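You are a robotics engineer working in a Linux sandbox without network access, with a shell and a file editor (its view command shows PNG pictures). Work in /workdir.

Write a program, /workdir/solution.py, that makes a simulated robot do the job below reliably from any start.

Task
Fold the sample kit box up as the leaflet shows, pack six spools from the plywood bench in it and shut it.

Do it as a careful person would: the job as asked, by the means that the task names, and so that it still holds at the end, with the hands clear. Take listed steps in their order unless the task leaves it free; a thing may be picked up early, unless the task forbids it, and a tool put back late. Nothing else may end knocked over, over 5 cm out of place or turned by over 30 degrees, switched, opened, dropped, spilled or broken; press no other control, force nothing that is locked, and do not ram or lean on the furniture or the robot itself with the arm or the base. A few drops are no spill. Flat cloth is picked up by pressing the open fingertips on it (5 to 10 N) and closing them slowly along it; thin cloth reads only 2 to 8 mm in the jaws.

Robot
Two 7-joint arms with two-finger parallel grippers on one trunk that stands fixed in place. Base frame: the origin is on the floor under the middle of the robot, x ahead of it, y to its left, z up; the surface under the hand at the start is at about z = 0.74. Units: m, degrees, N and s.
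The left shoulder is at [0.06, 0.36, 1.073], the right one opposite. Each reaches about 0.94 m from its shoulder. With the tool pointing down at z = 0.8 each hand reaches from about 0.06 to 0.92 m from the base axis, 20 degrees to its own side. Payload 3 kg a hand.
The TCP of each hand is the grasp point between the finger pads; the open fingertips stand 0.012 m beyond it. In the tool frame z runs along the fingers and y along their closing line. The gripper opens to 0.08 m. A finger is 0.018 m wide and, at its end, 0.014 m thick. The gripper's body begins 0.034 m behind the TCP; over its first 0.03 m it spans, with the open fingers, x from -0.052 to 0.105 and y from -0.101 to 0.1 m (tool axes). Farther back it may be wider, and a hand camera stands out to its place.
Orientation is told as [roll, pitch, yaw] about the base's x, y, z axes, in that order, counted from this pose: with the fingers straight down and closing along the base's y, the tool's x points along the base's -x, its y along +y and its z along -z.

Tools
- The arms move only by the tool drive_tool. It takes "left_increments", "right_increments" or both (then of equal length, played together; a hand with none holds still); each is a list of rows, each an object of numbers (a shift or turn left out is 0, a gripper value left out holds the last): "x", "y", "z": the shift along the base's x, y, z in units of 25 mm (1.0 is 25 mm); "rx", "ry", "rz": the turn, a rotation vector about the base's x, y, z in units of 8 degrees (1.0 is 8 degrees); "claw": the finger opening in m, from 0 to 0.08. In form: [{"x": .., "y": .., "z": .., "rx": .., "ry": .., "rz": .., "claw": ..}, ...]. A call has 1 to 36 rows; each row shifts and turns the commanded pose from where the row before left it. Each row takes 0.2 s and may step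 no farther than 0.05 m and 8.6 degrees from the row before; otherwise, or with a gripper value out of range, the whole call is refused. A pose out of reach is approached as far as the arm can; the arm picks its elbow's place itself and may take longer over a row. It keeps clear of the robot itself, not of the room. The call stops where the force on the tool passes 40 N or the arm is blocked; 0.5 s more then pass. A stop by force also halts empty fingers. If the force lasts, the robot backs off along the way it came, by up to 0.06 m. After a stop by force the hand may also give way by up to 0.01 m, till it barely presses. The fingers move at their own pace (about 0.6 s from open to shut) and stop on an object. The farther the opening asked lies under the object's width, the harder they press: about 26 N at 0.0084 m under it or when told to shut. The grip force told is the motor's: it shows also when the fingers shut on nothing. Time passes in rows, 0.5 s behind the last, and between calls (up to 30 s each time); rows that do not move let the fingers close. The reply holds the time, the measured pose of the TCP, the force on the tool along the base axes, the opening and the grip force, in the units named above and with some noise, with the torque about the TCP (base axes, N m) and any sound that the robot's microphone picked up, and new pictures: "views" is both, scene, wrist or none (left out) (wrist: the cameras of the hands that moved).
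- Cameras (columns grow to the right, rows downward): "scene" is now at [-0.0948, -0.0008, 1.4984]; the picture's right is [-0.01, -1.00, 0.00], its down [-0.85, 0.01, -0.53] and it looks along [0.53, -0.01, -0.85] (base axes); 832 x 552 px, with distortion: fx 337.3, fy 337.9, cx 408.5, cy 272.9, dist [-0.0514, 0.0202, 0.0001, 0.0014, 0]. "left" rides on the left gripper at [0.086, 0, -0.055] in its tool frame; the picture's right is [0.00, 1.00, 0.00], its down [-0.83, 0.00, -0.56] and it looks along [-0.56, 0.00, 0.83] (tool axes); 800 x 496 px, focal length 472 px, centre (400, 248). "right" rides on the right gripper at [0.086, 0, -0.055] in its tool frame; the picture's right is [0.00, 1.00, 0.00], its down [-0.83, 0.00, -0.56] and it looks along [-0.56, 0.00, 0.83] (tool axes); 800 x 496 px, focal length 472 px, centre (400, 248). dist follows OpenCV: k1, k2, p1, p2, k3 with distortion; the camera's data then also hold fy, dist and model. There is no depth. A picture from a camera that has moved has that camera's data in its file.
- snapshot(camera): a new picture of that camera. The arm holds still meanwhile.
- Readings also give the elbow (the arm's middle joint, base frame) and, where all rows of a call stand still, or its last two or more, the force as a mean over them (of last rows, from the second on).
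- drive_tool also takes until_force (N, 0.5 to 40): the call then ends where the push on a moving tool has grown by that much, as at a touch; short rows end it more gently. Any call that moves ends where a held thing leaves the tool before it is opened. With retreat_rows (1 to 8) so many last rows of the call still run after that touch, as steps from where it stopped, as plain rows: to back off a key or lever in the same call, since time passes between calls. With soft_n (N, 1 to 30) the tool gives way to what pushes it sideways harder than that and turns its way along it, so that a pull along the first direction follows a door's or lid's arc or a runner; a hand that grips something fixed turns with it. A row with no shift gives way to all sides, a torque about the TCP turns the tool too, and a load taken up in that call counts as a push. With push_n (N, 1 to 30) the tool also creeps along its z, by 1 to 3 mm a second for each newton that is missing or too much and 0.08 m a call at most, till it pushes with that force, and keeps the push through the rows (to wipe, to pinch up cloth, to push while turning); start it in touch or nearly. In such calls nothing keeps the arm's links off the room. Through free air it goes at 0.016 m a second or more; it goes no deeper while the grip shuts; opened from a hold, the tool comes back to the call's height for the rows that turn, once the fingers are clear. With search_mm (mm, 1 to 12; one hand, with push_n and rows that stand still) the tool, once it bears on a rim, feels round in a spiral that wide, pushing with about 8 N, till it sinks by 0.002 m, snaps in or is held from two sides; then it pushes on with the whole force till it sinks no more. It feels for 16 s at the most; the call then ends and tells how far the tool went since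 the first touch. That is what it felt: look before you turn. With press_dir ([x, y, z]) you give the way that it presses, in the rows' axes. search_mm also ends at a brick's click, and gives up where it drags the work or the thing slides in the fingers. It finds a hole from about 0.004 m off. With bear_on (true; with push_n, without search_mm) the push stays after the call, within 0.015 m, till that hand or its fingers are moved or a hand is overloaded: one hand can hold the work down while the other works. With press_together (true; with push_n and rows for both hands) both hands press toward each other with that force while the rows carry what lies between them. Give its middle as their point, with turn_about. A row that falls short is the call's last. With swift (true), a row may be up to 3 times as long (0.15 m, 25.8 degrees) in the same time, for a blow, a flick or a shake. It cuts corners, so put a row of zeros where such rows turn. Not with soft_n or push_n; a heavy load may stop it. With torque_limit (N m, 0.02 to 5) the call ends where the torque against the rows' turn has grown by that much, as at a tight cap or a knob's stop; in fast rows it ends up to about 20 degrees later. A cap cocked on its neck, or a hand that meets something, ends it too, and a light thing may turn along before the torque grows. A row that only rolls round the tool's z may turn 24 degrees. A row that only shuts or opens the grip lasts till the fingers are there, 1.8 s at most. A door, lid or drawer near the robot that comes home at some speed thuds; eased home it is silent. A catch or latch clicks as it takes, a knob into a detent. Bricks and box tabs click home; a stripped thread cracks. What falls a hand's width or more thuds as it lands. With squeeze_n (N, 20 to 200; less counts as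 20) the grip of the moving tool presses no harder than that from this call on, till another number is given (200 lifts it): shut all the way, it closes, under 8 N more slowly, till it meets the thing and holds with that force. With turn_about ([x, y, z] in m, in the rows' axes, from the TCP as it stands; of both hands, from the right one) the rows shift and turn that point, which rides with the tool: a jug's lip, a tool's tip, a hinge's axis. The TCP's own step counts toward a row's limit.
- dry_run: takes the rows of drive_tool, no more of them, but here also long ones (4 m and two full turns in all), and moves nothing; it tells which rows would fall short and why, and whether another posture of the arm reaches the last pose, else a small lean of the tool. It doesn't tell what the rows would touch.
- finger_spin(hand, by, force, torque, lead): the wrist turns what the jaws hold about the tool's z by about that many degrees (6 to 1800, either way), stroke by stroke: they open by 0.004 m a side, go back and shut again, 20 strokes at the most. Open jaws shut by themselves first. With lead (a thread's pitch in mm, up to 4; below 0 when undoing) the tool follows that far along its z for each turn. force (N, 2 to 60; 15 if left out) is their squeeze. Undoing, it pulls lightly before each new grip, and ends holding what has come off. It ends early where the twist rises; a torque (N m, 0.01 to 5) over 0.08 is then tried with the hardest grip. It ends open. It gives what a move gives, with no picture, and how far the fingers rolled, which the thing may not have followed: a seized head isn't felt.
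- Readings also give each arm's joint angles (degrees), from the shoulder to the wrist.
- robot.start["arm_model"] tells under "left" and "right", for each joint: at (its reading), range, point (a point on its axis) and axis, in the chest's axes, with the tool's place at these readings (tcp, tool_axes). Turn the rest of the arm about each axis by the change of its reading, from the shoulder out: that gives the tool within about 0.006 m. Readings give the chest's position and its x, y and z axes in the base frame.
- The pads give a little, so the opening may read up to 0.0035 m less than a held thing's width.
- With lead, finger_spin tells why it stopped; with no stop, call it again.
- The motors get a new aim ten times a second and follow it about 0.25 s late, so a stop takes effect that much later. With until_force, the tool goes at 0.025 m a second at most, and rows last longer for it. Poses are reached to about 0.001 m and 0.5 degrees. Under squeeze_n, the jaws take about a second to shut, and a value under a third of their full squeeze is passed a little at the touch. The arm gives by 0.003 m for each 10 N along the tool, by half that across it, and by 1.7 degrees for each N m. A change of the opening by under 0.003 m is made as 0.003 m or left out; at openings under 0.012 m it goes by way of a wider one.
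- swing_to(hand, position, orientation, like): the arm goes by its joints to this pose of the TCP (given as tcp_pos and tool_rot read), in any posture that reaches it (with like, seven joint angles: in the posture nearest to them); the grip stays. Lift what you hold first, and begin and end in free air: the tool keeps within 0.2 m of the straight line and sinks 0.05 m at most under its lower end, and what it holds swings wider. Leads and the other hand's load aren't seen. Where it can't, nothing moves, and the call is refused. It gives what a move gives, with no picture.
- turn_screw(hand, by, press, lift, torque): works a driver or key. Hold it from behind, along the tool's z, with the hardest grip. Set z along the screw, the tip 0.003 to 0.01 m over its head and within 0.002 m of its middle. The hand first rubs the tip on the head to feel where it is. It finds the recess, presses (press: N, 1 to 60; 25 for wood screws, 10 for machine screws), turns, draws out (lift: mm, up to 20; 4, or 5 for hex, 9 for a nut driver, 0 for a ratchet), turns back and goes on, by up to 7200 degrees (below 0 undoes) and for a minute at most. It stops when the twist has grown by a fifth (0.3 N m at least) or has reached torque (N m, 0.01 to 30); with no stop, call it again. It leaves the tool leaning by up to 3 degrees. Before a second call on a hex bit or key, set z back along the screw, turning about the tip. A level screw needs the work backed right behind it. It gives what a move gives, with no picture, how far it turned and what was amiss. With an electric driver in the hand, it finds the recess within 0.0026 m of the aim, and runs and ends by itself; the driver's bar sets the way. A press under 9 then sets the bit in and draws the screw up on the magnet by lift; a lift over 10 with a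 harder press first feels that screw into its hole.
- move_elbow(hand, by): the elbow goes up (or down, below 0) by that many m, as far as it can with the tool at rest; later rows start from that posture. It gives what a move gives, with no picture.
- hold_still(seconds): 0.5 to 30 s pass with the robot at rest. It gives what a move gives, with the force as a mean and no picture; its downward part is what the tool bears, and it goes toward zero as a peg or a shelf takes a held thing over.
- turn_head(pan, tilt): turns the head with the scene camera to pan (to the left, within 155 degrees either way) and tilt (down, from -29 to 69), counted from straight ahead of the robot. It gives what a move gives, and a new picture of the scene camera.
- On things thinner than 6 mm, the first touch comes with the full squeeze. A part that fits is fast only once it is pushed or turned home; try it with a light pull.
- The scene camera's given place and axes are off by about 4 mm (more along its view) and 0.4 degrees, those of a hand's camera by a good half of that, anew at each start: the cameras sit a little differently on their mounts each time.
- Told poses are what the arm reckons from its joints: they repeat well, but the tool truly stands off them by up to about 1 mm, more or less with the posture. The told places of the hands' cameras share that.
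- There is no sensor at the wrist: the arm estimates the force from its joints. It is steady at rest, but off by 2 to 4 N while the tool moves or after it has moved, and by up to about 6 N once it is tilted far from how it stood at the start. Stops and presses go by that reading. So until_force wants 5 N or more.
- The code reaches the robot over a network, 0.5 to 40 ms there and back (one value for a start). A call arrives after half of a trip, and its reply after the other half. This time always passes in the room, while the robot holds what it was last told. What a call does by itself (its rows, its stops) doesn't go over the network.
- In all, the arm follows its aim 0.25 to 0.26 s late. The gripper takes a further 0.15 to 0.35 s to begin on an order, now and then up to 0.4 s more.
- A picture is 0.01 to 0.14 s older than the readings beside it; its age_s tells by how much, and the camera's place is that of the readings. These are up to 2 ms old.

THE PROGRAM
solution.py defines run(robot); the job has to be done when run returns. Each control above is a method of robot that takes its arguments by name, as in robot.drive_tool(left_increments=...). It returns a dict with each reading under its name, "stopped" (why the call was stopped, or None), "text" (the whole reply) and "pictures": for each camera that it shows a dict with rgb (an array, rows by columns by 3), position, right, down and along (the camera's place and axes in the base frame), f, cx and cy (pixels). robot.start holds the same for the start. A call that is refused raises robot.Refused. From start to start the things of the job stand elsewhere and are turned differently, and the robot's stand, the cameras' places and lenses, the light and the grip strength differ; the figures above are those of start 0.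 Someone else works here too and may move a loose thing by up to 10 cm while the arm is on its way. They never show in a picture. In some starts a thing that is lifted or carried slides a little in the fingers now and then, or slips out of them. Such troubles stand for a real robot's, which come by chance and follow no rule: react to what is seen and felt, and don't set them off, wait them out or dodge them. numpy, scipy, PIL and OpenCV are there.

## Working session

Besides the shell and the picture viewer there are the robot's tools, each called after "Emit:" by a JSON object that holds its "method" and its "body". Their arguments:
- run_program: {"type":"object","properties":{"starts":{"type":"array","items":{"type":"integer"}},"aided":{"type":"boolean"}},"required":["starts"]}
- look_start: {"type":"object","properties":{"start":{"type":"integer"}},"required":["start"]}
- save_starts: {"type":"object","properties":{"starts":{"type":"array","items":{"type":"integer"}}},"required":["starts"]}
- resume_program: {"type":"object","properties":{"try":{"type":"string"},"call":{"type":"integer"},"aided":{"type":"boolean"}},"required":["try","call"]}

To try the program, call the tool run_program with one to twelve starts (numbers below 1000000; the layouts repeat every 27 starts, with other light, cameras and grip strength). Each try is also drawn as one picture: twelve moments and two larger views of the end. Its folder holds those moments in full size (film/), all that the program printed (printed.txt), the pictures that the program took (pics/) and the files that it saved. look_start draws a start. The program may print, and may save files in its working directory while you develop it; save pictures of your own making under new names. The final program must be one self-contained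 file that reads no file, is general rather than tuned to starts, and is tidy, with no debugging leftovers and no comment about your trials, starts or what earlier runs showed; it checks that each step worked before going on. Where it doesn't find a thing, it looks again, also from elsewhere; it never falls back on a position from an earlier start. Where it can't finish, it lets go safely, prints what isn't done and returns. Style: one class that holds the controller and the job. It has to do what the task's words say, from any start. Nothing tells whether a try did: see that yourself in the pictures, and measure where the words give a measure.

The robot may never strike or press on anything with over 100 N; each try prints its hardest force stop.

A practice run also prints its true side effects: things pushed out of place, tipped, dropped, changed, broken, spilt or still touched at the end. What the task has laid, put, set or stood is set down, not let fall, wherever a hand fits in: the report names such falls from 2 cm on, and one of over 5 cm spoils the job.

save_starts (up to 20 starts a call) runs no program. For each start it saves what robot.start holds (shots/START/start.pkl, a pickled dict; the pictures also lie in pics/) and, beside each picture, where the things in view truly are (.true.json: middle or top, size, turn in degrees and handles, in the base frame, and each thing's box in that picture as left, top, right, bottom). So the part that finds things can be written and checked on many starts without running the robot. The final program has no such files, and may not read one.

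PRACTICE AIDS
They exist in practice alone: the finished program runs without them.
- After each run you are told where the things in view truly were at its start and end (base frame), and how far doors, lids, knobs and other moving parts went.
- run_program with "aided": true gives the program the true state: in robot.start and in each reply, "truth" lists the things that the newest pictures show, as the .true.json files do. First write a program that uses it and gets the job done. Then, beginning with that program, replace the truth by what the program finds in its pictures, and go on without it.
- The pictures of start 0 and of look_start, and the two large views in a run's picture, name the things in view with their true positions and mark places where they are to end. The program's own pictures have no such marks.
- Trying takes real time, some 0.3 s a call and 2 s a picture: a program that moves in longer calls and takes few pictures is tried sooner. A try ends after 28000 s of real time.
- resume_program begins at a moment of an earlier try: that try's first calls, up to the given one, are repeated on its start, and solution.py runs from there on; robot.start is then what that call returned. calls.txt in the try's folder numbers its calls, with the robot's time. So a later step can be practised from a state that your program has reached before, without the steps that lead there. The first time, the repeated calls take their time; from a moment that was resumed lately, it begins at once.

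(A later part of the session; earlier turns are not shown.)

```bash
cd /workdir && cat src/4_ctl.py
```

```text
# ---------------------------------------------------------------- the job

CAMERAS = ("scene", "left", "right")
MOUNT_SPREAD = {"scene": np.array([4, 4, 6, 0.45, 0.45, 0.45]),
                **{hand: np.repeat([2.5, 0.25], 3) for hand in HANDS}}
FRONT = ("front wall", "wall top", "inner wall")
GRIP_DEPTH = 13.0   # how far below its top the fingertips take a spool
CARRY_HEIGHT = 51.0  # of a carried spool's foot, just over the box's walls
PLACES = [(u, v) for u in (27, -23) for v in (52, -52, 0)]   # for the spools, in the box frame


class BoxPacker:
    """Holds the robot, what is known of the box and the spools, and the steps of the job."""

    def __init__(self, robot):
        self.robot = robot
        self.reading = robot.start
        self.arms = {hand: make_arm(robot.start, hand) for hand in HANDS}
        self.aims = {hand: self.measured(hand) for hand in HANDS}
        self.mounts = {name: np.zeros(6) for name in CAMERAS}
        self.box = np.r_[450.0, 0.0, 740.0, np.zeros(len(NAMES))]
        self.views = []
        self.spools = []         # base-frame places of the tops of the spools seen last
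        self.parks = {}          # where each hand's TCP waits between steps
        self.postures = {hand: self.joints(hand)[0] for hand in HANDS}   # chosen last for a step
        self.shunned = {hand: [] for hand in HANDS}   # postures that have failed in this step
        self.leaflet = np.inf    # x of the leaflet's foot
        self.rack = np.full(2, np.inf)   # x and y of the near corner of the rack left of the bench
        self.script = None       # the rows of a step, while it is only being rehearsed
        self.carrying = False
        self.clicks = 0          # heard since the front's tabs were last pushed at their slots

    # ------------------------------------------------------------ frames and readings

    def measured(self, hand):
        angles = self.reading[f"{hand}_tool_rot"]
        return (1000 * np.array(self.reading[f"{hand}_tcp_pos"]),
                Rotation.from_euler("xyz", angles, degrees=True).as_matrix() @ DOWN)

    def joints(self, hand):
        return np.array([self.reading[f"{hand}_joint angles"]], float)

    def opening(self, hand):
        return 1000 * self.reading[f"{hand}_opening"]

    def force(self, hand):
        return np.array(self.reading[f"{hand}_wrist_force"]) @ turn(Z, self.box[3])

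    def angle(self, crease):
        return self.box[SLOT[crease]]

    def in_box(self, points):
        return (points - self.box[:3]) @ turn(Z, self.box[3])

    def in_base(self, pose):
        heading = turn(Z, self.box[3])
        axes = heading @ pose.axes
        return self.box[:3] + heading @ pose.tip - TIP * axes[:, 2], axes

    def here(self, hand):
        """The hand's pose in the box frame."""
        tcp, axes = self.measured(hand) if self.script is None else self.aims[hand]
        return Pose(self.in_box(tcp + TIP * axes[:, 2]),
                    turn(Z, -self.box[3]) @ self.aims[hand][1])

    def require(self, condition, trouble):
        if self.script is None and not condition:
            raise Stopped(trouble)

    # ------------------------------------------------------------ moving

    def go(self, paths, step=30, hold=0, **options):
        """Takes each hand through its poses, all hands in time with each other."""
        goals = []
        for i in range(max(map(len, paths.values()))):
            poses = {hand: path[min(i, len(path) - 1)] for hand, path in paths.items()}
            goals.append(({hand: (*self.in_base(pose), pose.claw) for hand, pose in poses.items()},
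                          min(pose.step or step for pose in poses.values())))
        self.travel(goals + goals[-1:] * hold, **options)

    def rows_to(self, goals):
        """Cuts the way through goals in the base frame, each with its step, into rows of aims."""
        rows, aims = [], dict(self.aims)
        for goal, step in goals:
            ways = {hand: (tcp - aims[hand][0], turn_between(aims[hand][1], axes))
                    for hand, (tcp, axes, _) in goal.items()}
            count = int(max(np.ceil(max(norm(shift) / step, norm(spin) / 8, 1) - 1e-6)
                            for shift, spin in ways.values()))
            rows += [{hand: (aims[hand][0] + shift * k / count,
                             turned(spin * k / count) @ aims[hand][1], goal[hand][2])
                      for hand, (shift, spin) in ways.items()} for k in range(1, count + 1)]
            aims.update({hand: aim[:2] for hand, aim in goal.items()})
        return rows

    def travel(self, goals, **options):
        """Drives through the goals, or only records them while a step is being rehearsed."""
        if self.script is None:
            self.drive(self.rows_to(goals), **options)
            return
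        for hand, (_, axes, _) in goals[0][0].items():
            if self.aims[hand] is None:
                self.aims[hand] = self.parks[hand], axes
                self.script.insert(0, {hand: (*self.aims[hand], None)})
        self.script += self.rows_to([(goal, 30) for goal, _ in goals])
        self.aims.update({hand: aim[:2] for hand, aim in goals[-1][0].items()})

    def drive(self, rows, jolts=False, **options):
        """Plays rows of aims.

        It goes on after a stop that is no mishap: card sliding out from between the fingers, a
        jolt on the hand that holds the box down or, with jolts, on one that is meant to touch.
        """
        resumed = 0
        while rows:
            batch = list(takewhile(lambda row: row.keys() == rows[0].keys(), rows[:36]))
            rows = rows[len(batch):]
            increments = {f"{hand}_increments": [] for hand in batch[0]}
            for row in batch:
                for hand, (tcp, axes, claw) in row.items():
                    change = np.r_[(tcp - self.aims[hand][0]) / 25,
                                   turn_between(self.aims[hand][1], axes) / 8]
                    increment = dict(zip(("x", "y", "z", "rx", "ry", "rz"), change.tolist()))
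                    if claw is not None:
                        increment["claw"] = float(np.clip(claw, 0, 80)) / 1000
                    increments[f"{hand}_increments"].append(increment)
                    self.aims[hand] = tcp, axes
            self.reading = self.robot.drive_tool(**increments, **options)
            self.clicks += self.reading.get("heard", "").count("click")
            why = self.reading["stopped"]
            if not why:
                self.heed_shortfalls()
                continue
            goal = {hand: (*aim, None) for hand, aim in self.aims.items()}
            self.aims = {hand: self.measured(hand) for hand in HANDS}
            slid_out = "left the tool" in why
            if "until_force" in options and not slid_out:
                return
            idle = {hand: goal[hand] for hand in HANDS if hand not in batch[0]}
            jolted = jolts or any(f"({hand} hand)" in why for hand in idle)
            if not (slid_out or jolted) or self.carrying or resumed == 4 or "row " not in why:
                raise Stopped(why)
            resumed += 1
            done = int(why.split("row ")[1].split()[0])
            goal.update(batch[done - 1])
            if max(norm(goal[hand][0] - self.aims[hand][0]) for hand in HANDS) > 25:
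                raise Stopped(why)
            back = [(idle, 2.5)] * bool(idle) + [(batch[done - 1], 0.8 if jolts else 2)]
            rows = self.rows_to(back) + batch[done:] + rows

    def heed_shortfalls(self):
        """Notes where a hand has fallen short of its rows; more than a little ends the step."""
        for line in self.reading["text"].splitlines():
            if "hand out of reach" in line:
                hand = line.split()[0]
                self.aims[hand] = self.measured(hand)
                misses = re.findall(r"short by ([\d.]+) m and ([\d.]+) deg", line)
                if not misses or (np.array(misses, float) > (0.008, 3)).any():
                    self.shunned[hand].append(self.postures[hand])
                    raise Stopped("a pose was out of reach")

    def wait(self, seconds):
        if self.script is None:
            self.reading = self.robot.hold_still(seconds=seconds)

    def lifted(self, hand, height):
        """The way straight up from where the hand is."""
        pose = self.here(hand)
        return [shifted(pose, z=2), shifted(pose, z=height - pose.tip[2])]

    def park(self, hands=HANDS):
        away = [hand for hand in hands if norm(self.aims[hand][0] - self.parks[hand]) > 5]
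        if away:
            goal = {hand: (self.parks[hand], self.aims[hand][1], None) for hand in away}
            self.travel([(goal, 45)])
        for hand in away:
            if self.script is None and norm(self.measured(hand)[0] - self.aims[hand][0]) > 3:
                self.aims[hand] = self.measured(hand)

    def withdraw(self, hand):
        """Sets down or lets go of what the hand holds, and draws its fingers back."""
        if self.carrying and 38 < self.opening(hand) < 47:
            pose = self.here(hand)
            self.go({hand: [shifted(pose, z=5 - pose.tip[2])]}, step=5, until_force=6)
        eased = shifted(self.here(hand), z=2)
        opened = eased._replace(claw=self.opening(hand) + 10)
        drawn = shifted(opened, *(-50 * eased.axes[:, 2]), step=8)
        self.go({hand: [eased] * 3 + [opened] * 4 + [drawn]})

    def back_off(self):
        """Withdraws the hands that are at work, the higher one first, and parks them."""
        low = [hand for hand in HANDS if self.aims[hand][0][2] < self.box[2] + 225]
        moves = [(self.withdraw, hand) for hand in sorted(low, key=lambda h: -self.aims[h][0][2])]
        for move, hands in moves + [(self.park, HANDS), (self.park, HANDS[:1]), (self.park, HANDS[1:])]:
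            try:
                move(hands)
            except Stopped as trouble:
                print(f"While backing off: {trouble}")
        self.carrying = False

    # ------------------------------------------------------------ choosing postures

    def margins(self, hand, joints):
        """For each posture, in mm, the least room to joint limits, own arm and surroundings."""
        arm = self.arms[hand]
        links = capsules(arm, joints)
        limit = np.minimum(joints - arm["limits"][:, 0], arm["limits"][:, 1] - joints).min(1)
        own = gaps(links, links, slice(6, None), slice(0, 3)).min((1, 2))
        bench = (links[:, 4:10, :, 2].min(2) - RADII[4:10]).min(1) - self.box[2] - SPOOL_HEIGHT
        ahead = links[:, 4:, :, [0, 2]] - (self.leaflet, self.box[2])
        slope = unit(70)
        leaflet = norm(ahead - np.clip(ahead @ slope, 0, 282)[..., None] * slope)
        leaflet = np.where((ahead @ unit(-20) > 0) & (ahead @ slope < 282), -leaflet, leaflet)
        leaflet = (leaflet.min(2) - RADII[4:]).min(1)
        side = 750 - abs(links[:, 4, :, 1]).max(1) - RADII[4]
        shares = np.linspace(0, 1, 7)[:, None]
        short = self.rack - (1 - shares) * links[:, 3:, :1, :2] - shares * links[:, 3:, 1:, :2]
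        rack = norm(np.maximum(short, 0)) + np.minimum(short.max(3), 0)
        rack = (rack.min(2) - RADII[3:]).min(1)
        return np.array([3 * (limit - 1), own - 38, bench + 10, leaflet + 5, side,
                         np.minimum(rack, 3 * rack) - 10]), links

    def rehearse(self, step, arguments):
        """The aims that a step would take each of its hands through, from their parks and back."""
        aims, self.aims, self.script = self.aims, dict.fromkeys(HANDS), []
        try:
            step(*arguments)
            hands = [hand for hand in HANDS if self.aims[hand] is not None]
            self.park(hands)
            rows, now = [], {}
            for row in self.script:
                now = {**now, **row}
                if len(now) == len(hands) and (not rows or any(
                        norm(now[hand][0] - rows[-1][hand][0]) > 10
                        or abs(now[hand][1] - rows[-1][hand][1]).max() > 0.06 for hand in hands)):
                    rows.append(now)
            return {hand: [row[hand][:2] for row in rows] for hand in hands}
        finally:
            self.aims, self.script = aims, None

    def swing_merit(self, hand, start, end):
        """How much room a swing by the joints leaves, for stacks of postures at the park."""
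        merits = []
        for share in (0.15, 0.35, 0.5, 0.65, 0.85):
            between = start + share * (end - start)
            stray = forward(self.arms[hand], between)[0] - self.parks[hand]
            merits += [self.margins(hand, between)[0].min(0) + 15, 150 - norm(stray), 55 + stray[:, 2]]
        return np.min(merits, 0)

    def routes_to(self, hand, postures):
        """Ways to swing to each posture in one, two and four legs: their merits and their stops."""
        arm, routes = self.arms[hand], []
        stops = np.array([self.joints(hand).repeat(len(postures), 0), postures])
        while True:
            legs = list(zip(stops, stops[1:]))
            routes.append((np.min([self.swing_merit(hand, *leg) for leg in legs], 0), stops[1:]))
            if len(legs) == 4:
                return routes
            halfway = [(start + end) / 2 for start, end in legs]
            halfway = [follow(arm, q, self.parks[hand], forward(arm, q)[1], 6) for q in halfway]
            stops = np.insert(stops, range(1, len(stops)), halfway, 0)

    def options_for(self, hand, path, keep=18):
        """The best postures to start a path in: the postures, their merits and their links."""
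        arm, now = self.arms[hand], self.joints(hand)
        starts = np.r_[follow(arm, now, *path[0], 20), postures_for(arm, *path[0])]
        merit = np.max([merit for merit, _ in self.routes_to(hand, starts)], 0).clip(max=25)
        for posture in self.shunned[hand]:
            merit -= 40 * (abs(starts - posture).max(1) < 20)
        joints, track = starts, []
        for tcp, axes in path:
            joints = follow(arm, joints, tcp, axes)
            margins, links = self.margins(hand, joints)
            merit = np.min([merit, *margins, 30 - 10 * norm(forward(arm, joints)[0] - tcp)], 0)
            track.append(links)
        chosen = []
        for i in np.argsort(-merit + 0.02 * abs(starts - now).max(1)):
            if (len(chosen) < keep and merit[i] > min(merit.max() - 10, 0)
                    and all(abs(starts[i] - starts[j]).max() > 14 for j in chosen)):
                chosen.append(i)
        return starts[chosen], merit[chosen], np.array(track, np.float32)[:, chosen]

    def plan(self, paths):
        """The merit of the best pair of starting postures for these paths, and those postures."""
        found = {hand: self.options_for(hand, paths[hand]) if hand in paths else
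                 (self.joints(hand), np.array([25.0]),
                  capsules(self.arms[hand], self.joints(hand))[None]) for hand in HANDS}
        (lefts, left_merit, left), (rights, right_merit, right) = found["left"], found["right"]
        between = gaps(left[:, :, None], right[:, None], slice(4, None), slice(4, None))
        between[..., -2:, -2:] = np.inf  # the steps themselves keep the two hands apart
        merit = np.minimum(np.minimum(left_merit[:, None], right_merit),
                           between.min((0, 3, 4)) - 25)
        effort = (abs(lefts - self.joints("left")).max(1)[:, None]
                  + abs(rights - self.joints("right")).max(1))
        i, j = np.unravel_index((merit - 0.02 * effort).argmax(), merit.shape)
        return merit[i, j], {"left": lefts[i], "right": rights[j]}

    def perform(self, step, variants):
        """Does a step in the first of its variants that leaves the arms room, or else the best."""
        best = None
        for arguments in variants:
            paths = self.rehearse(step, arguments)
            merit, postures = self.plan(paths)
            if best is None or merit > best[0] + 2:
                best = merit, postures, paths, arguments
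            if merit > 12:
                break
        self.require(best, "there is no room for the hand")
        _, self.postures, paths, arguments = best
        for hand, path in paths.items():
            posture = self.postures[hand]
            if abs(posture - self.joints(hand)).max() > 2:
                _, stops = max(self.routes_to(hand, posture[None]),
                               key=lambda route: min(route[0][0], 20))
                for stop in stops[:-1]:
                    self.swing(hand, self.parks[hand], forward(self.arms[hand], stop)[1][0], stop[0])
                self.swing(hand, *path[0], posture)
        step(*arguments)
        self.park()

    def swing(self, hand, tcp, axes, posture):
        angles = Rotation.from_matrix(axes @ DOWN).as_euler("xyz", degrees=True)
        try:
            self.reading = self.robot.swing_to(hand=hand, position=(tcp / 1000).tolist(),
                                               orientation=angles.tolist(), like=posture.tolist())
        except self.robot.Refused as trouble:
            self.shunned[hand].append(self.postures[hand])
            raise Stopped(trouble) from trouble
        self.aims[hand] = self.measured(hand) if self.reading["stopped"] else (tcp, axes)
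        self.require(not self.reading["stopped"], self.reading["stopped"])

    # ------------------------------------------------------------ looking

    def photograph(self, cameras=CAMERAS):
        """New views, with the pixels marked that the robot itself may cover."""
        balls, radii = [], []
        for hand in HANDS:
            links = capsules(self.arms[hand], self.joints(hand))[0]
            for share in np.linspace(0, 1, 6):
                balls += list(links[:, 0] + share * (links[:, 1] - links[:, 0]))
                radii += list(RADII + 3)
            tcp, axes = self.measured(hand)
            for aside, back, radius in ((7, -6, 12), (8, 3, 13), (14, 14, 15), (16, 28, 17)):
                balls += [tcp + axes @ (0, s * (self.opening(hand) / 2 + aside), -back)
                          for s in (1, -1)]
                radii += [radius] * 2
        views = []
        for name in cameras:
            views.append(make_view(name, self.robot.snapshot(camera=name)["pictures"][name]))
            mount(views[-1], self.mounts[name])
            hide(views[-1], np.array(balls), radii)
        return views

    def fit_box(self, views, guesses, creases=(), calibrate=False):
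        """Fits the box and the named creases to the views; tells whether they bear a fit out.

        Each guess is tried as it is and then after a scan of the creases, until one fits well.
        """
        free = [SLOT[name] for name in creases]
        spread = np.r_[20, 20, 0.02, 10, np.full(len(NAMES) - 1, 0.05 if calibrate else 1.5)]
        spread[free] = 12
        slack = {name: MOUNT_SPREAD[name] * (1 if calibrate else 0.05) for name in CAMERAS}
        fits, panels = [], [NAMES.index(name) for name in creases]
        for scanned, guess in product([(), creases] if creases else [()], guesses):
            fits.append(refine(views, search(views, guess, scanned)[1], spread, self.mounts, slack))
            expected, matched = fits[-1][2:]
            if (matched.sum() > 0.8 * expected.sum()
                    and (matched[panels] > 0.7 * expected[panels] + 8).all()):
                break
        fitted, mounts, expected, matched = max(fits, key=lambda fit: (2 * fit[3] - fit[2]).sum())
        if matched.sum() < max(60, 0.55 * expected.sum()):
            return False
        self.box[[0, 1, 3] + free] = fitted[[0, 1, 3] + free]
        if calibrate:
            self.mounts = mounts
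        return True

    def look(self, hoped=None):
        """Measures the box's place, and the angles of the creases that hoped gives a guess for."""
        if self.script is not None:
            return
        if hoped and self.clicks >= 2:  # what the tabs lock needs no measuring
            self.box[[SLOT[name] for name in FRONT[1:]]] = 90
            hoped = {name: hoped[name] for name in hoped if name not in FRONT[1:]}
        guesses = [self.box.copy()]
        if hoped:
            guesses.insert(0, self.box.copy())
            guesses[0][[SLOT[name] for name in hoped]] = list(hoped.values())
        self.views = self.photograph()
        self.require(self.fit_box(self.views, guesses, list(hoped or ())),
                     "the pictures do not show the box as it should be")

    def look_before_touching(self, hoped=None):
        before = self.box.copy()
        self.look(hoped)
        self.require(norm(self.box[:2] - before[:2]) < 20 and abs(self.box[3] - before[3]) < 6,
                     "the box has been moved")
```

```bash
cd /workdir && sed -n 160,400p src/1_geo.py; cat src/2_see.py
```

```text
# ---------------------------------------------------------------- pictures

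def make_view(name, picture):
    """A picture with its camera's data and the colour measures that the fits use."""
    colours = cv2.GaussianBlur(picture["rgb"].astype(np.float32), (0, 0), 0.8)
    contrast = np.minimum(colours[..., 1], colours[..., 2]) - colours[..., 0]
    return {"name": name, "colours": colours, "contrast": contrast,
            "teal": 2 * contrast / (colours.sum(2) + 20),
            "hidden": np.zeros(contrast.shape, np.float32),
            "told": (1000 * np.array(picture["position"]),
                     np.array([picture[axis] for axis in ("right", "down", "along")])),
            "focal": np.array([picture["f"], picture.get("fy", picture["f"])]),
            "centre": np.array([picture["cx"], picture["cy"]]),
            "dist": picture.get("dist")}


def mount(view, error):
    """Corrects the camera's told place by its mounting error: a shift and a turn, in its axes."""
    position, axes = view["told"]
    view["position"] = position + error[:3] @ axes
    view["axes"] = turned(error[3:]).T @ axes


def project(view, points):
    """Pixels and depths of points in the base frame."""
    local = (points - view["position"]) @ view["axes"].T
    flat = local[..., :2] / np.maximum(local[..., 2:], 15)
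    if view["dist"] is not None:
        k1, k2, p1, p2, k3 = view["dist"]
        x, y = flat[..., 0], flat[..., 1]
        r2 = np.minimum(x * x + y * y, 3)
        gain = 1 + r2 * (k1 + r2 * (k2 + r2 * k3))
        flat = np.stack([x * gain + 2 * p1 * x * y + p2 * (r2 + 2 * x * x),
                         y * gain + 2 * p2 * x * y + p1 * (r2 + 2 * y * y)], -1)
    return flat * view["focal"] + view["centre"], local[..., 2]


def sample(image, pixels, outside=0):
    """Values of an image at a two-dimensional array of pixels."""
    return cv2.remap(image, np.clip(pixels, -9, 9999).astype(np.float32), None, cv2.INTER_LINEAR,
                     borderMode=cv2.BORDER_CONSTANT, borderValue=(outside,) * 3)


def hide(view, balls, radii):
    """Marks the pixels that these balls, which stand for the robot, may cover."""
    pixels, depths = project(view, balls)
    ranges = norm(balls - view["position"])
    for pixel, depth, distance, radius in zip(pixels, depths, ranges, radii):
        if depth > max(radius, 0.5 * distance):
            size = view["focal"][0] * radius * distance / depth ** 2
            cv2.circle(view["hidden"], tuple(pixel.astype(int).tolist()), int(size) + 2, 1.0, -1)


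def overlap(views, state):
    """How well the box's outline in this state covers the teal pixels, in square mm."""
    turns, shifts = panel_frames(state)
    corners = OUTLINES @ turns.transpose(0, 2, 1) + shifts[:, None]
    total = 0.0
    for view in views:
        scale = 2 if view["name"] == "scene" else 4
        if "votes" not in view:
            votes = np.clip(8 * (view["teal"] - 0.15), -1, 1) * (1 - view["hidden"])
            view["votes"] = votes[::scale, ::scale] * (0.4 if view["name"] == "scene" else 1)
            view["area"] = (scale * max(norm(view["position"] - state[:3]), 250)
                            / view["focal"][0]) ** 2
        pixels, depths = project(view, corners)
        mask = np.zeros(view["votes"].shape, np.uint8)
        for polygon in pixels[depths.max(1) > 15]:
            cv2.fillConvexPoly(mask, (polygon * 16 / scale).astype(np.int32), 1, shift=4)
        total += view["area"] * cv2.mean(view["votes"], mask)[0] * cv2.countNonZero(mask)
    return total


def search(views, state, creases):
    """Coarse fit of the box's place and of the named creases; gives the score and the state."""
    best = overlap(views, state)

    def improve(slot, values):
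        nonlocal best, state
        before = best
        for value in values:
            trial = state.copy()
            trial[slot] = value
            score = overlap(views, trial)
            if score > best + 30:
                best, state = score, trial
        return best > before

    for step in (24, 12, 6, 3):
        for name in creases:
            angle = state[SLOT[name]]
            improve(SLOT[name], range(-20 * ("ear" in name), 101, 10) if step > 6
                    else (angle - step, angle + step))
        while any([improve(slot, (state[slot] - size, state[slot] + size))
                   for slot, size in ((0, step), (1, step), (3, step / 3))]):
            pass
    return best, state


def meets_teal(origin, rays, turns, shifts):
    """Whether each ray first meets a printed face of the box, not a cut edge or nothing."""
    normals = PLANES[..., :3] @ turns.transpose(0, 2, 1)
    room = PLANES[..., 3] + np.einsum("nkj,nj->nk", normals, shifts - origin)
    slopes = (normals @ rays.T + 1e-9).astype(np.float32)
    ranges = room[..., None].astype(np.float32) / slopes
    entries = np.where(slopes < 0, ranges, -np.inf)
    entry = entries.max(1)
    entry[(entry < 0) | (entry > np.where(slopes > 0, ranges, np.inf).min(1))] = np.inf
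    panel, ray = entry.argmin(0), np.arange(len(rays))
    return np.isfinite(entry[panel, ray]) & PRINTED[panel, entries[panel, :, ray].argmax(1)]


def teal_borders(view, state):
    """The edge points at which teal ends in this view, with the way out of the teal in pixels."""
    turns, shifts = panel_frames(state)
    points = edge_points(state)
    pixels, depths = project(view, points)
    chosen = np.flatnonzero((depths > 40) & (sample(view["hidden"], pixels[None], 1)[0] == 0))
    ways = np.einsum("nij,nj->ni", turns[EDGE_PANELS[chosen]], EDGE_WAYS[chosen])
    along = project(view, points[chosen] + ways)[0] - pixels[chosen]
    normals = along[:, ::-1] * (1, -1) / (norm(along)[:, None] + 1e-9)
    rays = (points[chosen] - view["position"]) / depths[chosen, None]
    for offset in (0.15, 2.0):
        if not len(chosen):
            break
        aside = offset * (normals / view["focal"]) @ view["axes"][:2]
        inner, outer = meets_teal(view["position"], np.r_[rays - aside, rays + aside],
                                  turns, shifts).reshape(2, -1)
        keep = inner != outer if offset < 1 else inner & ~outer
        normals = np.where(inner[:, None], normals, -normals)
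        chosen, normals, rays = chosen[keep], normals[keep], rays[keep]
    return chosen, normals


def border_errors(view, state, reach):
    """How far the picture's teal borders lie from the model's, looking up to reach mm away.

    Gives the errors in mm (nan where none is found), their derivatives by the state and by the
    camera's mounting error, and each point's panel and pixel size.
    """
    chosen, normals = teal_borders(view, state)
    if not len(chosen):
        return None
    points, panels = edge_points(state)[chosen], EDGE_PANELS[chosen]
    pixels, depths = project(view, points)
    size = depths / view["focal"][0]
    limit = np.clip(reach / size, 2, 40)
    steps = np.arange(-int(limit.max()) - 3, int(limit.max()) + 4)
    lines = pixels[:, None] + normals[:, None] * steps[:, None]
    contrast, teal = sample(view["contrast"], lines), sample(view["teal"], lines)
    fall = contrast[:, :-2] - contrast[:, 2:]
    before, peak, after = fall[:, :-2], fall[:, 1:-1], fall[:, 2:]
    found = ((peak > before) & (peak >= after) & (peak > 8) & (teal[:, :-4] > 0.15)
             & (teal[:, 4:] < 0.1) & (sample(view["hidden"], lines, 1)[:, 4:] == 0))
    offsets = steps[2:-2] + 0.5 * (after - before) / np.maximum(2 * peak - before - after, 1e-6)
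    offsets = np.where(found & (abs(offsets) < limit[:, None]), offsets, np.inf)
    errors = offsets[np.arange(len(points)), abs(offsets).argmin(1)] * size

    slope = np.stack([((project(view, points + 0.1 * axis)[0] - pixels) * normals).sum(1)
                      for axis in np.eye(3)], 1) * 10 * size[:, None]
    turns, shifts = panel_frames(state)
    axes = np.einsum("nij,nj->ni", turns, AXES)
    hinges = np.einsum("nij,nj->ni", turns, HINGES) + shifts
    swept = np.cross(points, slope) @ axes.T - slope @ np.cross(axes, hinges).T
    by_state = np.c_[slope, np.radians(swept) * CARRIED_BY[panels]]
    by_mount = -np.c_[slope @ view["axes"].T,
                      np.radians(np.cross(points - view["position"], slope)) @ view["axes"].T]
    return np.where(np.isfinite(errors), errors, np.nan), by_state, by_mount, panels, size


def refine(views, state, spread, mounts, mount_spread):
    """Fits the box's state and the cameras' mounting errors to the teal borders.

    The spreads tell how far each value may be off. Gives the state, the mounting errors and,
    for each panel, how many of its border points the pictures should show and how many they do.
    """
    cameras = list(mounts)
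    prior = np.r_[state, np.ravel([mounts[name] for name in cameras])]
    stiffness = np.r_[spread, np.ravel([mount_spread[name] for name in cameras])] ** -2.0
    values, n = prior.copy(), len(state)
    for reach in (12, 9, 6, 4, 2.5, 2.5):
        normal, pull = np.diag(stiffness), stiffness * (prior - values)
        expected, matched = np.zeros((2, len(NAMES)))
        for view in views:
            own = n + 6 * cameras.index(view["name"]) + np.arange(6)
            mount(view, values[own])
            borders = border_errors(view, values[:n], reach)
            if borders is None:
                continue
            errors, by_state, by_mount, panels, size = borders
            found = ~np.isnan(errors)
            errors = np.nan_to_num(errors)
            noise = np.hypot(0.4, 0.4 * size)
            weights = found / (3 * noise) ** 2 / (1 + (errors / np.maximum(reach / 4, noise)) ** 2)
            slopes = np.zeros((len(errors), len(values)))
            slopes[:, :n], slopes[:, own] = by_state, by_mount
            normal += slopes.T @ (slopes * weights[:, None])
            pull += slopes.T @ (weights * errors)
            expected += np.bincount(panels, minlength=len(NAMES))
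            matched += np.bincount(panels, found & (abs(errors) < 1 + size), len(NAMES))
        values += np.linalg.solve(normal, pull)
    return values[:n], dict(zip(cameras, values[n:].reshape(-1, 6))), expected, matched


def bench_edge(view, start, way, half_width):
    """The point at which the bench ends, going this way from start: the first long, sharp border."""
    along, aside = np.arange(0, 360, 2.0), np.linspace(-half_width, half_width, 60)
    grid = start + along[:, None, None] * way + aside[:, None] * np.cross(Z, way)
    shades = np.log(sample(view["colours"], project(view, grid)[0]) + 15)
    change = np.median(norm(shades[4:] - shades[:-4]), 1)
    return start + way * along[4 + np.argmax(change >= min(0.25, change.max()))]


def spools_in(view, centre, half_size, grain):
    """Scores and places of upright spools whose tops lie level with centre, the best first.

    The picture is laid out flat at that height; a spool shows as a round rim about a dark hole.
    """
    xs, ys = (np.arange(-half, half + grain, grain) for half in half_size)
    grid = centre + np.stack([*np.meshgrid(xs, ys, indexing="ij"),
                              np.zeros((len(xs), len(ys)))], -1)
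    pixels, depths = project(view, grid)
    seen = (sample(view["hidden"], pixels, 1) == 0) & (depths > 30)
    shades = np.log(sample(view["colours"], pixels) + 15)
    shades = cv2.GaussianBlur(shades, (0, 0), 0.6)
    dx, dy = np.gradient(shades, axis=(0, 1))
    blur = np.maximum(grain, depths / view["focal"][0])
    strength = (dx * dx + dy * dy).sum(2) + (0.07 * grain / blur) ** 2
    strength[cv2.erode(np.uint8(seen), np.ones((5, 5))) == 0] = np.inf
    even, odd = (dx * dx - dy * dy).sum(2) / strength, (2 * dx * dy).sum(2) / strength

    offsets = grain * np.arange(-int(26 / grain), int(26 / grain) + 1)
    radius, bearing = np.hypot(offsets[:, None], offsets), np.arctan2(offsets, offsets[:, None])

    def mean(image, weights, pattern=1):
        return cv2.filter2D(image.astype(np.float32), -1, weights * pattern / weights.sum())

    def roundness(size):
        ring = np.exp(-0.5 * ((radius - size) / max(0.6, 0.5 * grain)) ** 2)
        return mean(even, ring, np.cos(2 * bearing)) + mean(odd, ring, np.sin(2 * bearing))

    shade = shades.mean(2)
    dark = mean(shade, abs(radius - 8) < 2) - mean(shade, radius < 3)
    score = np.minimum(roundness(SPOOL_RADIUS), 2 * dark) + 0.3 * roundness(4.3)
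    score[~seen] = 0
    found = []
    while score.max() > 0.55:
        i = np.unravel_index(score.argmax(), score.shape)
        found.append((float(score[i]), grid[i]))
        score[norm(grid - grid[i]) < 41] = 0
    return found
```

```bash
cd /workdir && cat src/3_arm.py
```

```text
# ---------------------------------------------------------------- the arms

def make_arm(start, hand):
    """The arm's joints, in the base frame, at the readings that its model is told for."""
    model, chest = start["arm_model"][hand], np.array(start["chest axes"])
    origin = np.array(start["chest position"])
    axes = np.array(model["axis"]) @ chest
    limits = np.array(model["range"])
    limits[3, 0] = 30  # the elbow is straight a little below this
    return {"at": np.array(model["at"]), "limits": limits, "sign": SIGN[hand],
            "points": 1000 * (origin + np.array(model["point"]) @ chest),
            "axes": axes / norm(axes)[:, None],
            "tcp": 1000 * (origin + np.array(model["tcp"]) @ chest),
            "tool": (np.array(model["tool_axes"]) @ chest).T}


def forward(arm, joints):
    """The TCP, the tool's axes, and the joints' points and axes for a stack of postures."""
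    turns = turn(arm["axes"], joints - arm["at"])
    shifts = arm["points"][..., None] - turns @ arm["points"][..., None]
    for i in range(1, 7):
        shifts[:, i] = shifts[:, i - 1] + turns[:, i - 1] @ shifts[:, i]
        turns[:, i] = turns[:, i - 1] @ turns[:, i]
    return (turns[:, 6] @ arm["tcp"] + shifts[:, 6, :, 0], turns[:, 6] @ arm["tool"],
            (turns @ arm["points"][..., None] + shifts)[..., 0],
            (turns @ arm["axes"][..., None])[..., 0])


def follow(arm, joints, tcp, axes, rounds=2):
    """The postures after reaching a pose by the least joint motion, as the arm itself does."""
    for _ in range(rounds):
        now, tool, points, ways = forward(arm, joints)
        jacobian = np.concatenate([np.cross(ways, now[:, None] - points) / 1000, ways], 2)
        error = np.c_[(tcp - now) / 1000, 0.5 * np.cross(tool, axes, axisa=-2, axisb=-2).sum(1)]
        square = jacobian.transpose(0, 2, 1) @ jacobian + 1e-4 * np.eye(6)
        change = np.degrees(jacobian @ np.linalg.solve(square, error[..., None]))[..., 0]
        joints = joints + change / np.maximum(1, norm(change) / 40)[:, None]
    return joints


def postures_for(arm, tcp, axes, count=160):
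    """A spread of postures that reach this pose."""
    scatter = np.random.default_rng(0).uniform(-1, 1, (count, 7))
    seeds = (0, 0, 0, 130, 0, 60, -45) + scatter * (130, 70, 130, 30, 90, 40, 160)
    joints = follow(arm, seeds, tcp, axes, 20)
    middle, half = arm["limits"].mean(1), np.ptp(arm["limits"], axis=1) / 2
    joints = (joints - middle + 180) % 360 - 180 + middle
    now, tool = forward(arm, joints)[:2]
    good = (norm(now - tcp) < 1) & (abs(tool - axes).max((1, 2)) < 0.01)
    return joints[good & (abs(joints - middle) < half).all(1)]


# The links as capsules: mount, two shoulder parts, upper arm, elbow, two forearm parts, three
# wrist parts, the hand and its camera.
RADII = np.array([65, 60, 60, 60, 60, 58, 36, 50, 48, 46, 32, 20])


def capsules(arm, joints):
    """The two ends of each link's capsule, for a stack of postures."""
    tcp, tool, points, ways = forward(arm, joints)
    shoulder, elbow, wrist = points[:, 1], points[:, 3], points[:, 4]
    x, y, z = tool.transpose(2, 0, 1)

    def along(axis, way):
        return axis * np.sign((axis * way).sum(1))[:, None]

    upper, fore = along(ways[:, 2], elbow - shoulder), along(ways[:, 4], wrist - elbow)
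    bulge = -arm["sign"] * ways[:, 5]
    flange = tcp - z * ((tcp - wrist) * z).sum(1)[:, None]
    return np.array([
        (shoulder - 300 * Z, shoulder - 150 * Z), (shoulder - 150 * Z, shoulder),
        (shoulder - 65 * ways[:, 1], shoulder + 65 * ways[:, 1]),
        (shoulder + 50 * upper, shoulder + 250 * upper),
        (elbow - 60 * ways[:, 3], elbow + 60 * ways[:, 3]),
        (wrist - 330 * fore, wrist - 210 * fore),
        (wrist - 200 * fore + 60 * bulge, wrist + 90 * bulge),
        (wrist + 60 * bulge, wrist + 70 * bulge), (wrist + 20 * bulge, wrist - 20 * bulge),
        (flange - 45 * z, flange + 90 * z), (tcp - 72 * z - 72 * y, tcp - 72 * z + 72 * y),
        (tcp - 62 * z - 35 * x, tcp - 60 * z + 88 * x)]).transpose(2, 0, 1, 3)


def gaps(first, second, first_links, second_links):
    """The distances between the chosen capsules of two stacks, each against each."""
    a, b = first[..., first_links, None, :, :], second[..., None, second_links, :, :]
    da, db, apart = a[..., 1, :] - a[..., 0, :], b[..., 1, :] - b[..., 0, :], a[..., 0, :] - b[..., 0, :]
    aa, bb, ab, ar, br = (np.einsum("...i,...i", p, q) for p, q in
                          ((da, da), (db, db), (da, db), (da, apart), (db, apart)))
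    s = np.clip((ab * br - ar * bb) / (aa * bb - ab * ab + 1e-6), 0, 1)
    t = np.clip((ab * s + br) / bb, 0, 1)
    s = np.clip((ab * t - ar) / aa, 0, 1)
    distances = norm(apart + da * s[..., None] - db * t[..., None])
    return distances - RADII[first_links, None] - RADII[second_links]


def hand_room(pose, points):
    """How far the hand in this pose stays from the points; its body is given 6 mm more."""
    local = (points - pose.tip) @ pose.axes
    local = np.c_[local[:, 0], abs(local[:, 1]), -local[:, 2]]
    jaw = pose.claw / 2
    parts = np.array([
        [(-9, jaw, 0), (9, jaw + 14, 17)], [(-10, jaw, 17), (10, jaw + 17, 23)],
        [(-10, jaw, 23), (10, jaw + 21, 29)], [(-11, jaw, 29), (11, jaw + 26, 46)],
        [(-37, 0, 42), (37, 107, 300)], [(-58, 0, 49), (111, 26, 300)]])
    outside = np.maximum(parts[:, None, 0] - local, local - parts[:, None, 1])
    return (norm(np.maximum(outside, 0)) + np.minimum(outside.max(2), 0)).min()


# ---------------------------------------------------------------- ways to hold a hand

def upright(heading, lean=0, axis=X):
    """Fingers down, turned about z, then leant about an axis of the box frame."""
    return turn(axis, lean) @ turn(Z, heading) @ DOWN


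def pitched(heading, lean):
    """Fingers down, leant about their closing line so that the camera rises, then turned about z."""
    return turn(Z, heading) @ upright(0, lean, Y)


def across(hand, lean=10):
    """Fingers down and closing along u, the camera on the hand's own side, leaning outward."""
    return upright(-90 * SIGN[hand], -lean * SIGN[hand])


def fork(hand, tilt=85, heading=0):
    """Fingers pointing inward from the hand's own side and closing along u, the camera on top."""
    return turn(Z, heading * SIGN[hand]) @ upright(90 * SIGN[hand], -tilt * SIGN[hand])


def front_point(wall, top, inner, along, off=HALF):
    """u and z of a point on the outer face of the inner wall, for the three creases' angles."""
    point = np.array([-71.5, HALF])
    for length, angle in ((43.2, wall), (6.5, wall + top), (along, wall + top + inner)):
        point = point + length * unit(180 - angle)
    return point + off * unit(270 - angle)


def lid_point(wall, lid, along, off=0):
    """u and z of a point along the lid and off its inner side, for the two creases' angles."""
    return (np.array([71.5, HALF]) + 43.2 * unit(wall) + along * unit(wall + lid)
            + off * unit(wall + lid + 90))


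def behind_lid(hand, wall, out=105, claw=0):
    """The fork with both fingers behind the lid's wing, for this angle of the back wall."""
    u, z = lid_point(wall, np.interp(wall, (30, 90), (5, 8)), np.interp(wall, (30, 90), (78, 52)),
                     -HALF)
    axes = fork(hand, np.interp(wall, (40, 70), (72, 85)), np.interp(wall, (40, 80), (22, 0)))
    corner = (u, SIGN[hand] * out, z - np.interp(wall, (70, 90), (9, 0)))
    return Pose(corner - SIGN[hand] * (FINGER + claw / 2) * axes[:, 1], axes, claw)


def astride_lid(hand, wall, out, claw=80):
    """The open fork with its rear finger behind the lid, for this angle of the back wall."""
    u, z = lid_point(wall, 0, 108, -HALF)
    return Pose((u - claw / 2, SIGN[hand] * out, z - np.interp(wall, (70, 86), (9, 0))),
                fork(hand), claw)


def shifted(pose, u=0, v=0, z=0, **changes):
    return pose._replace(tip=np.add(pose.tip, (u, v, z)), **changes)


def pressing(pose, depth):
    """The way down to a pose at which the fingers touch, and on by a depth that sets the force."""
    return [shifted(pose, z=62), shifted(pose, z=7, step=20), shifted(pose, step=1.5),
            shifted(pose, z=-depth, step=2)]
```

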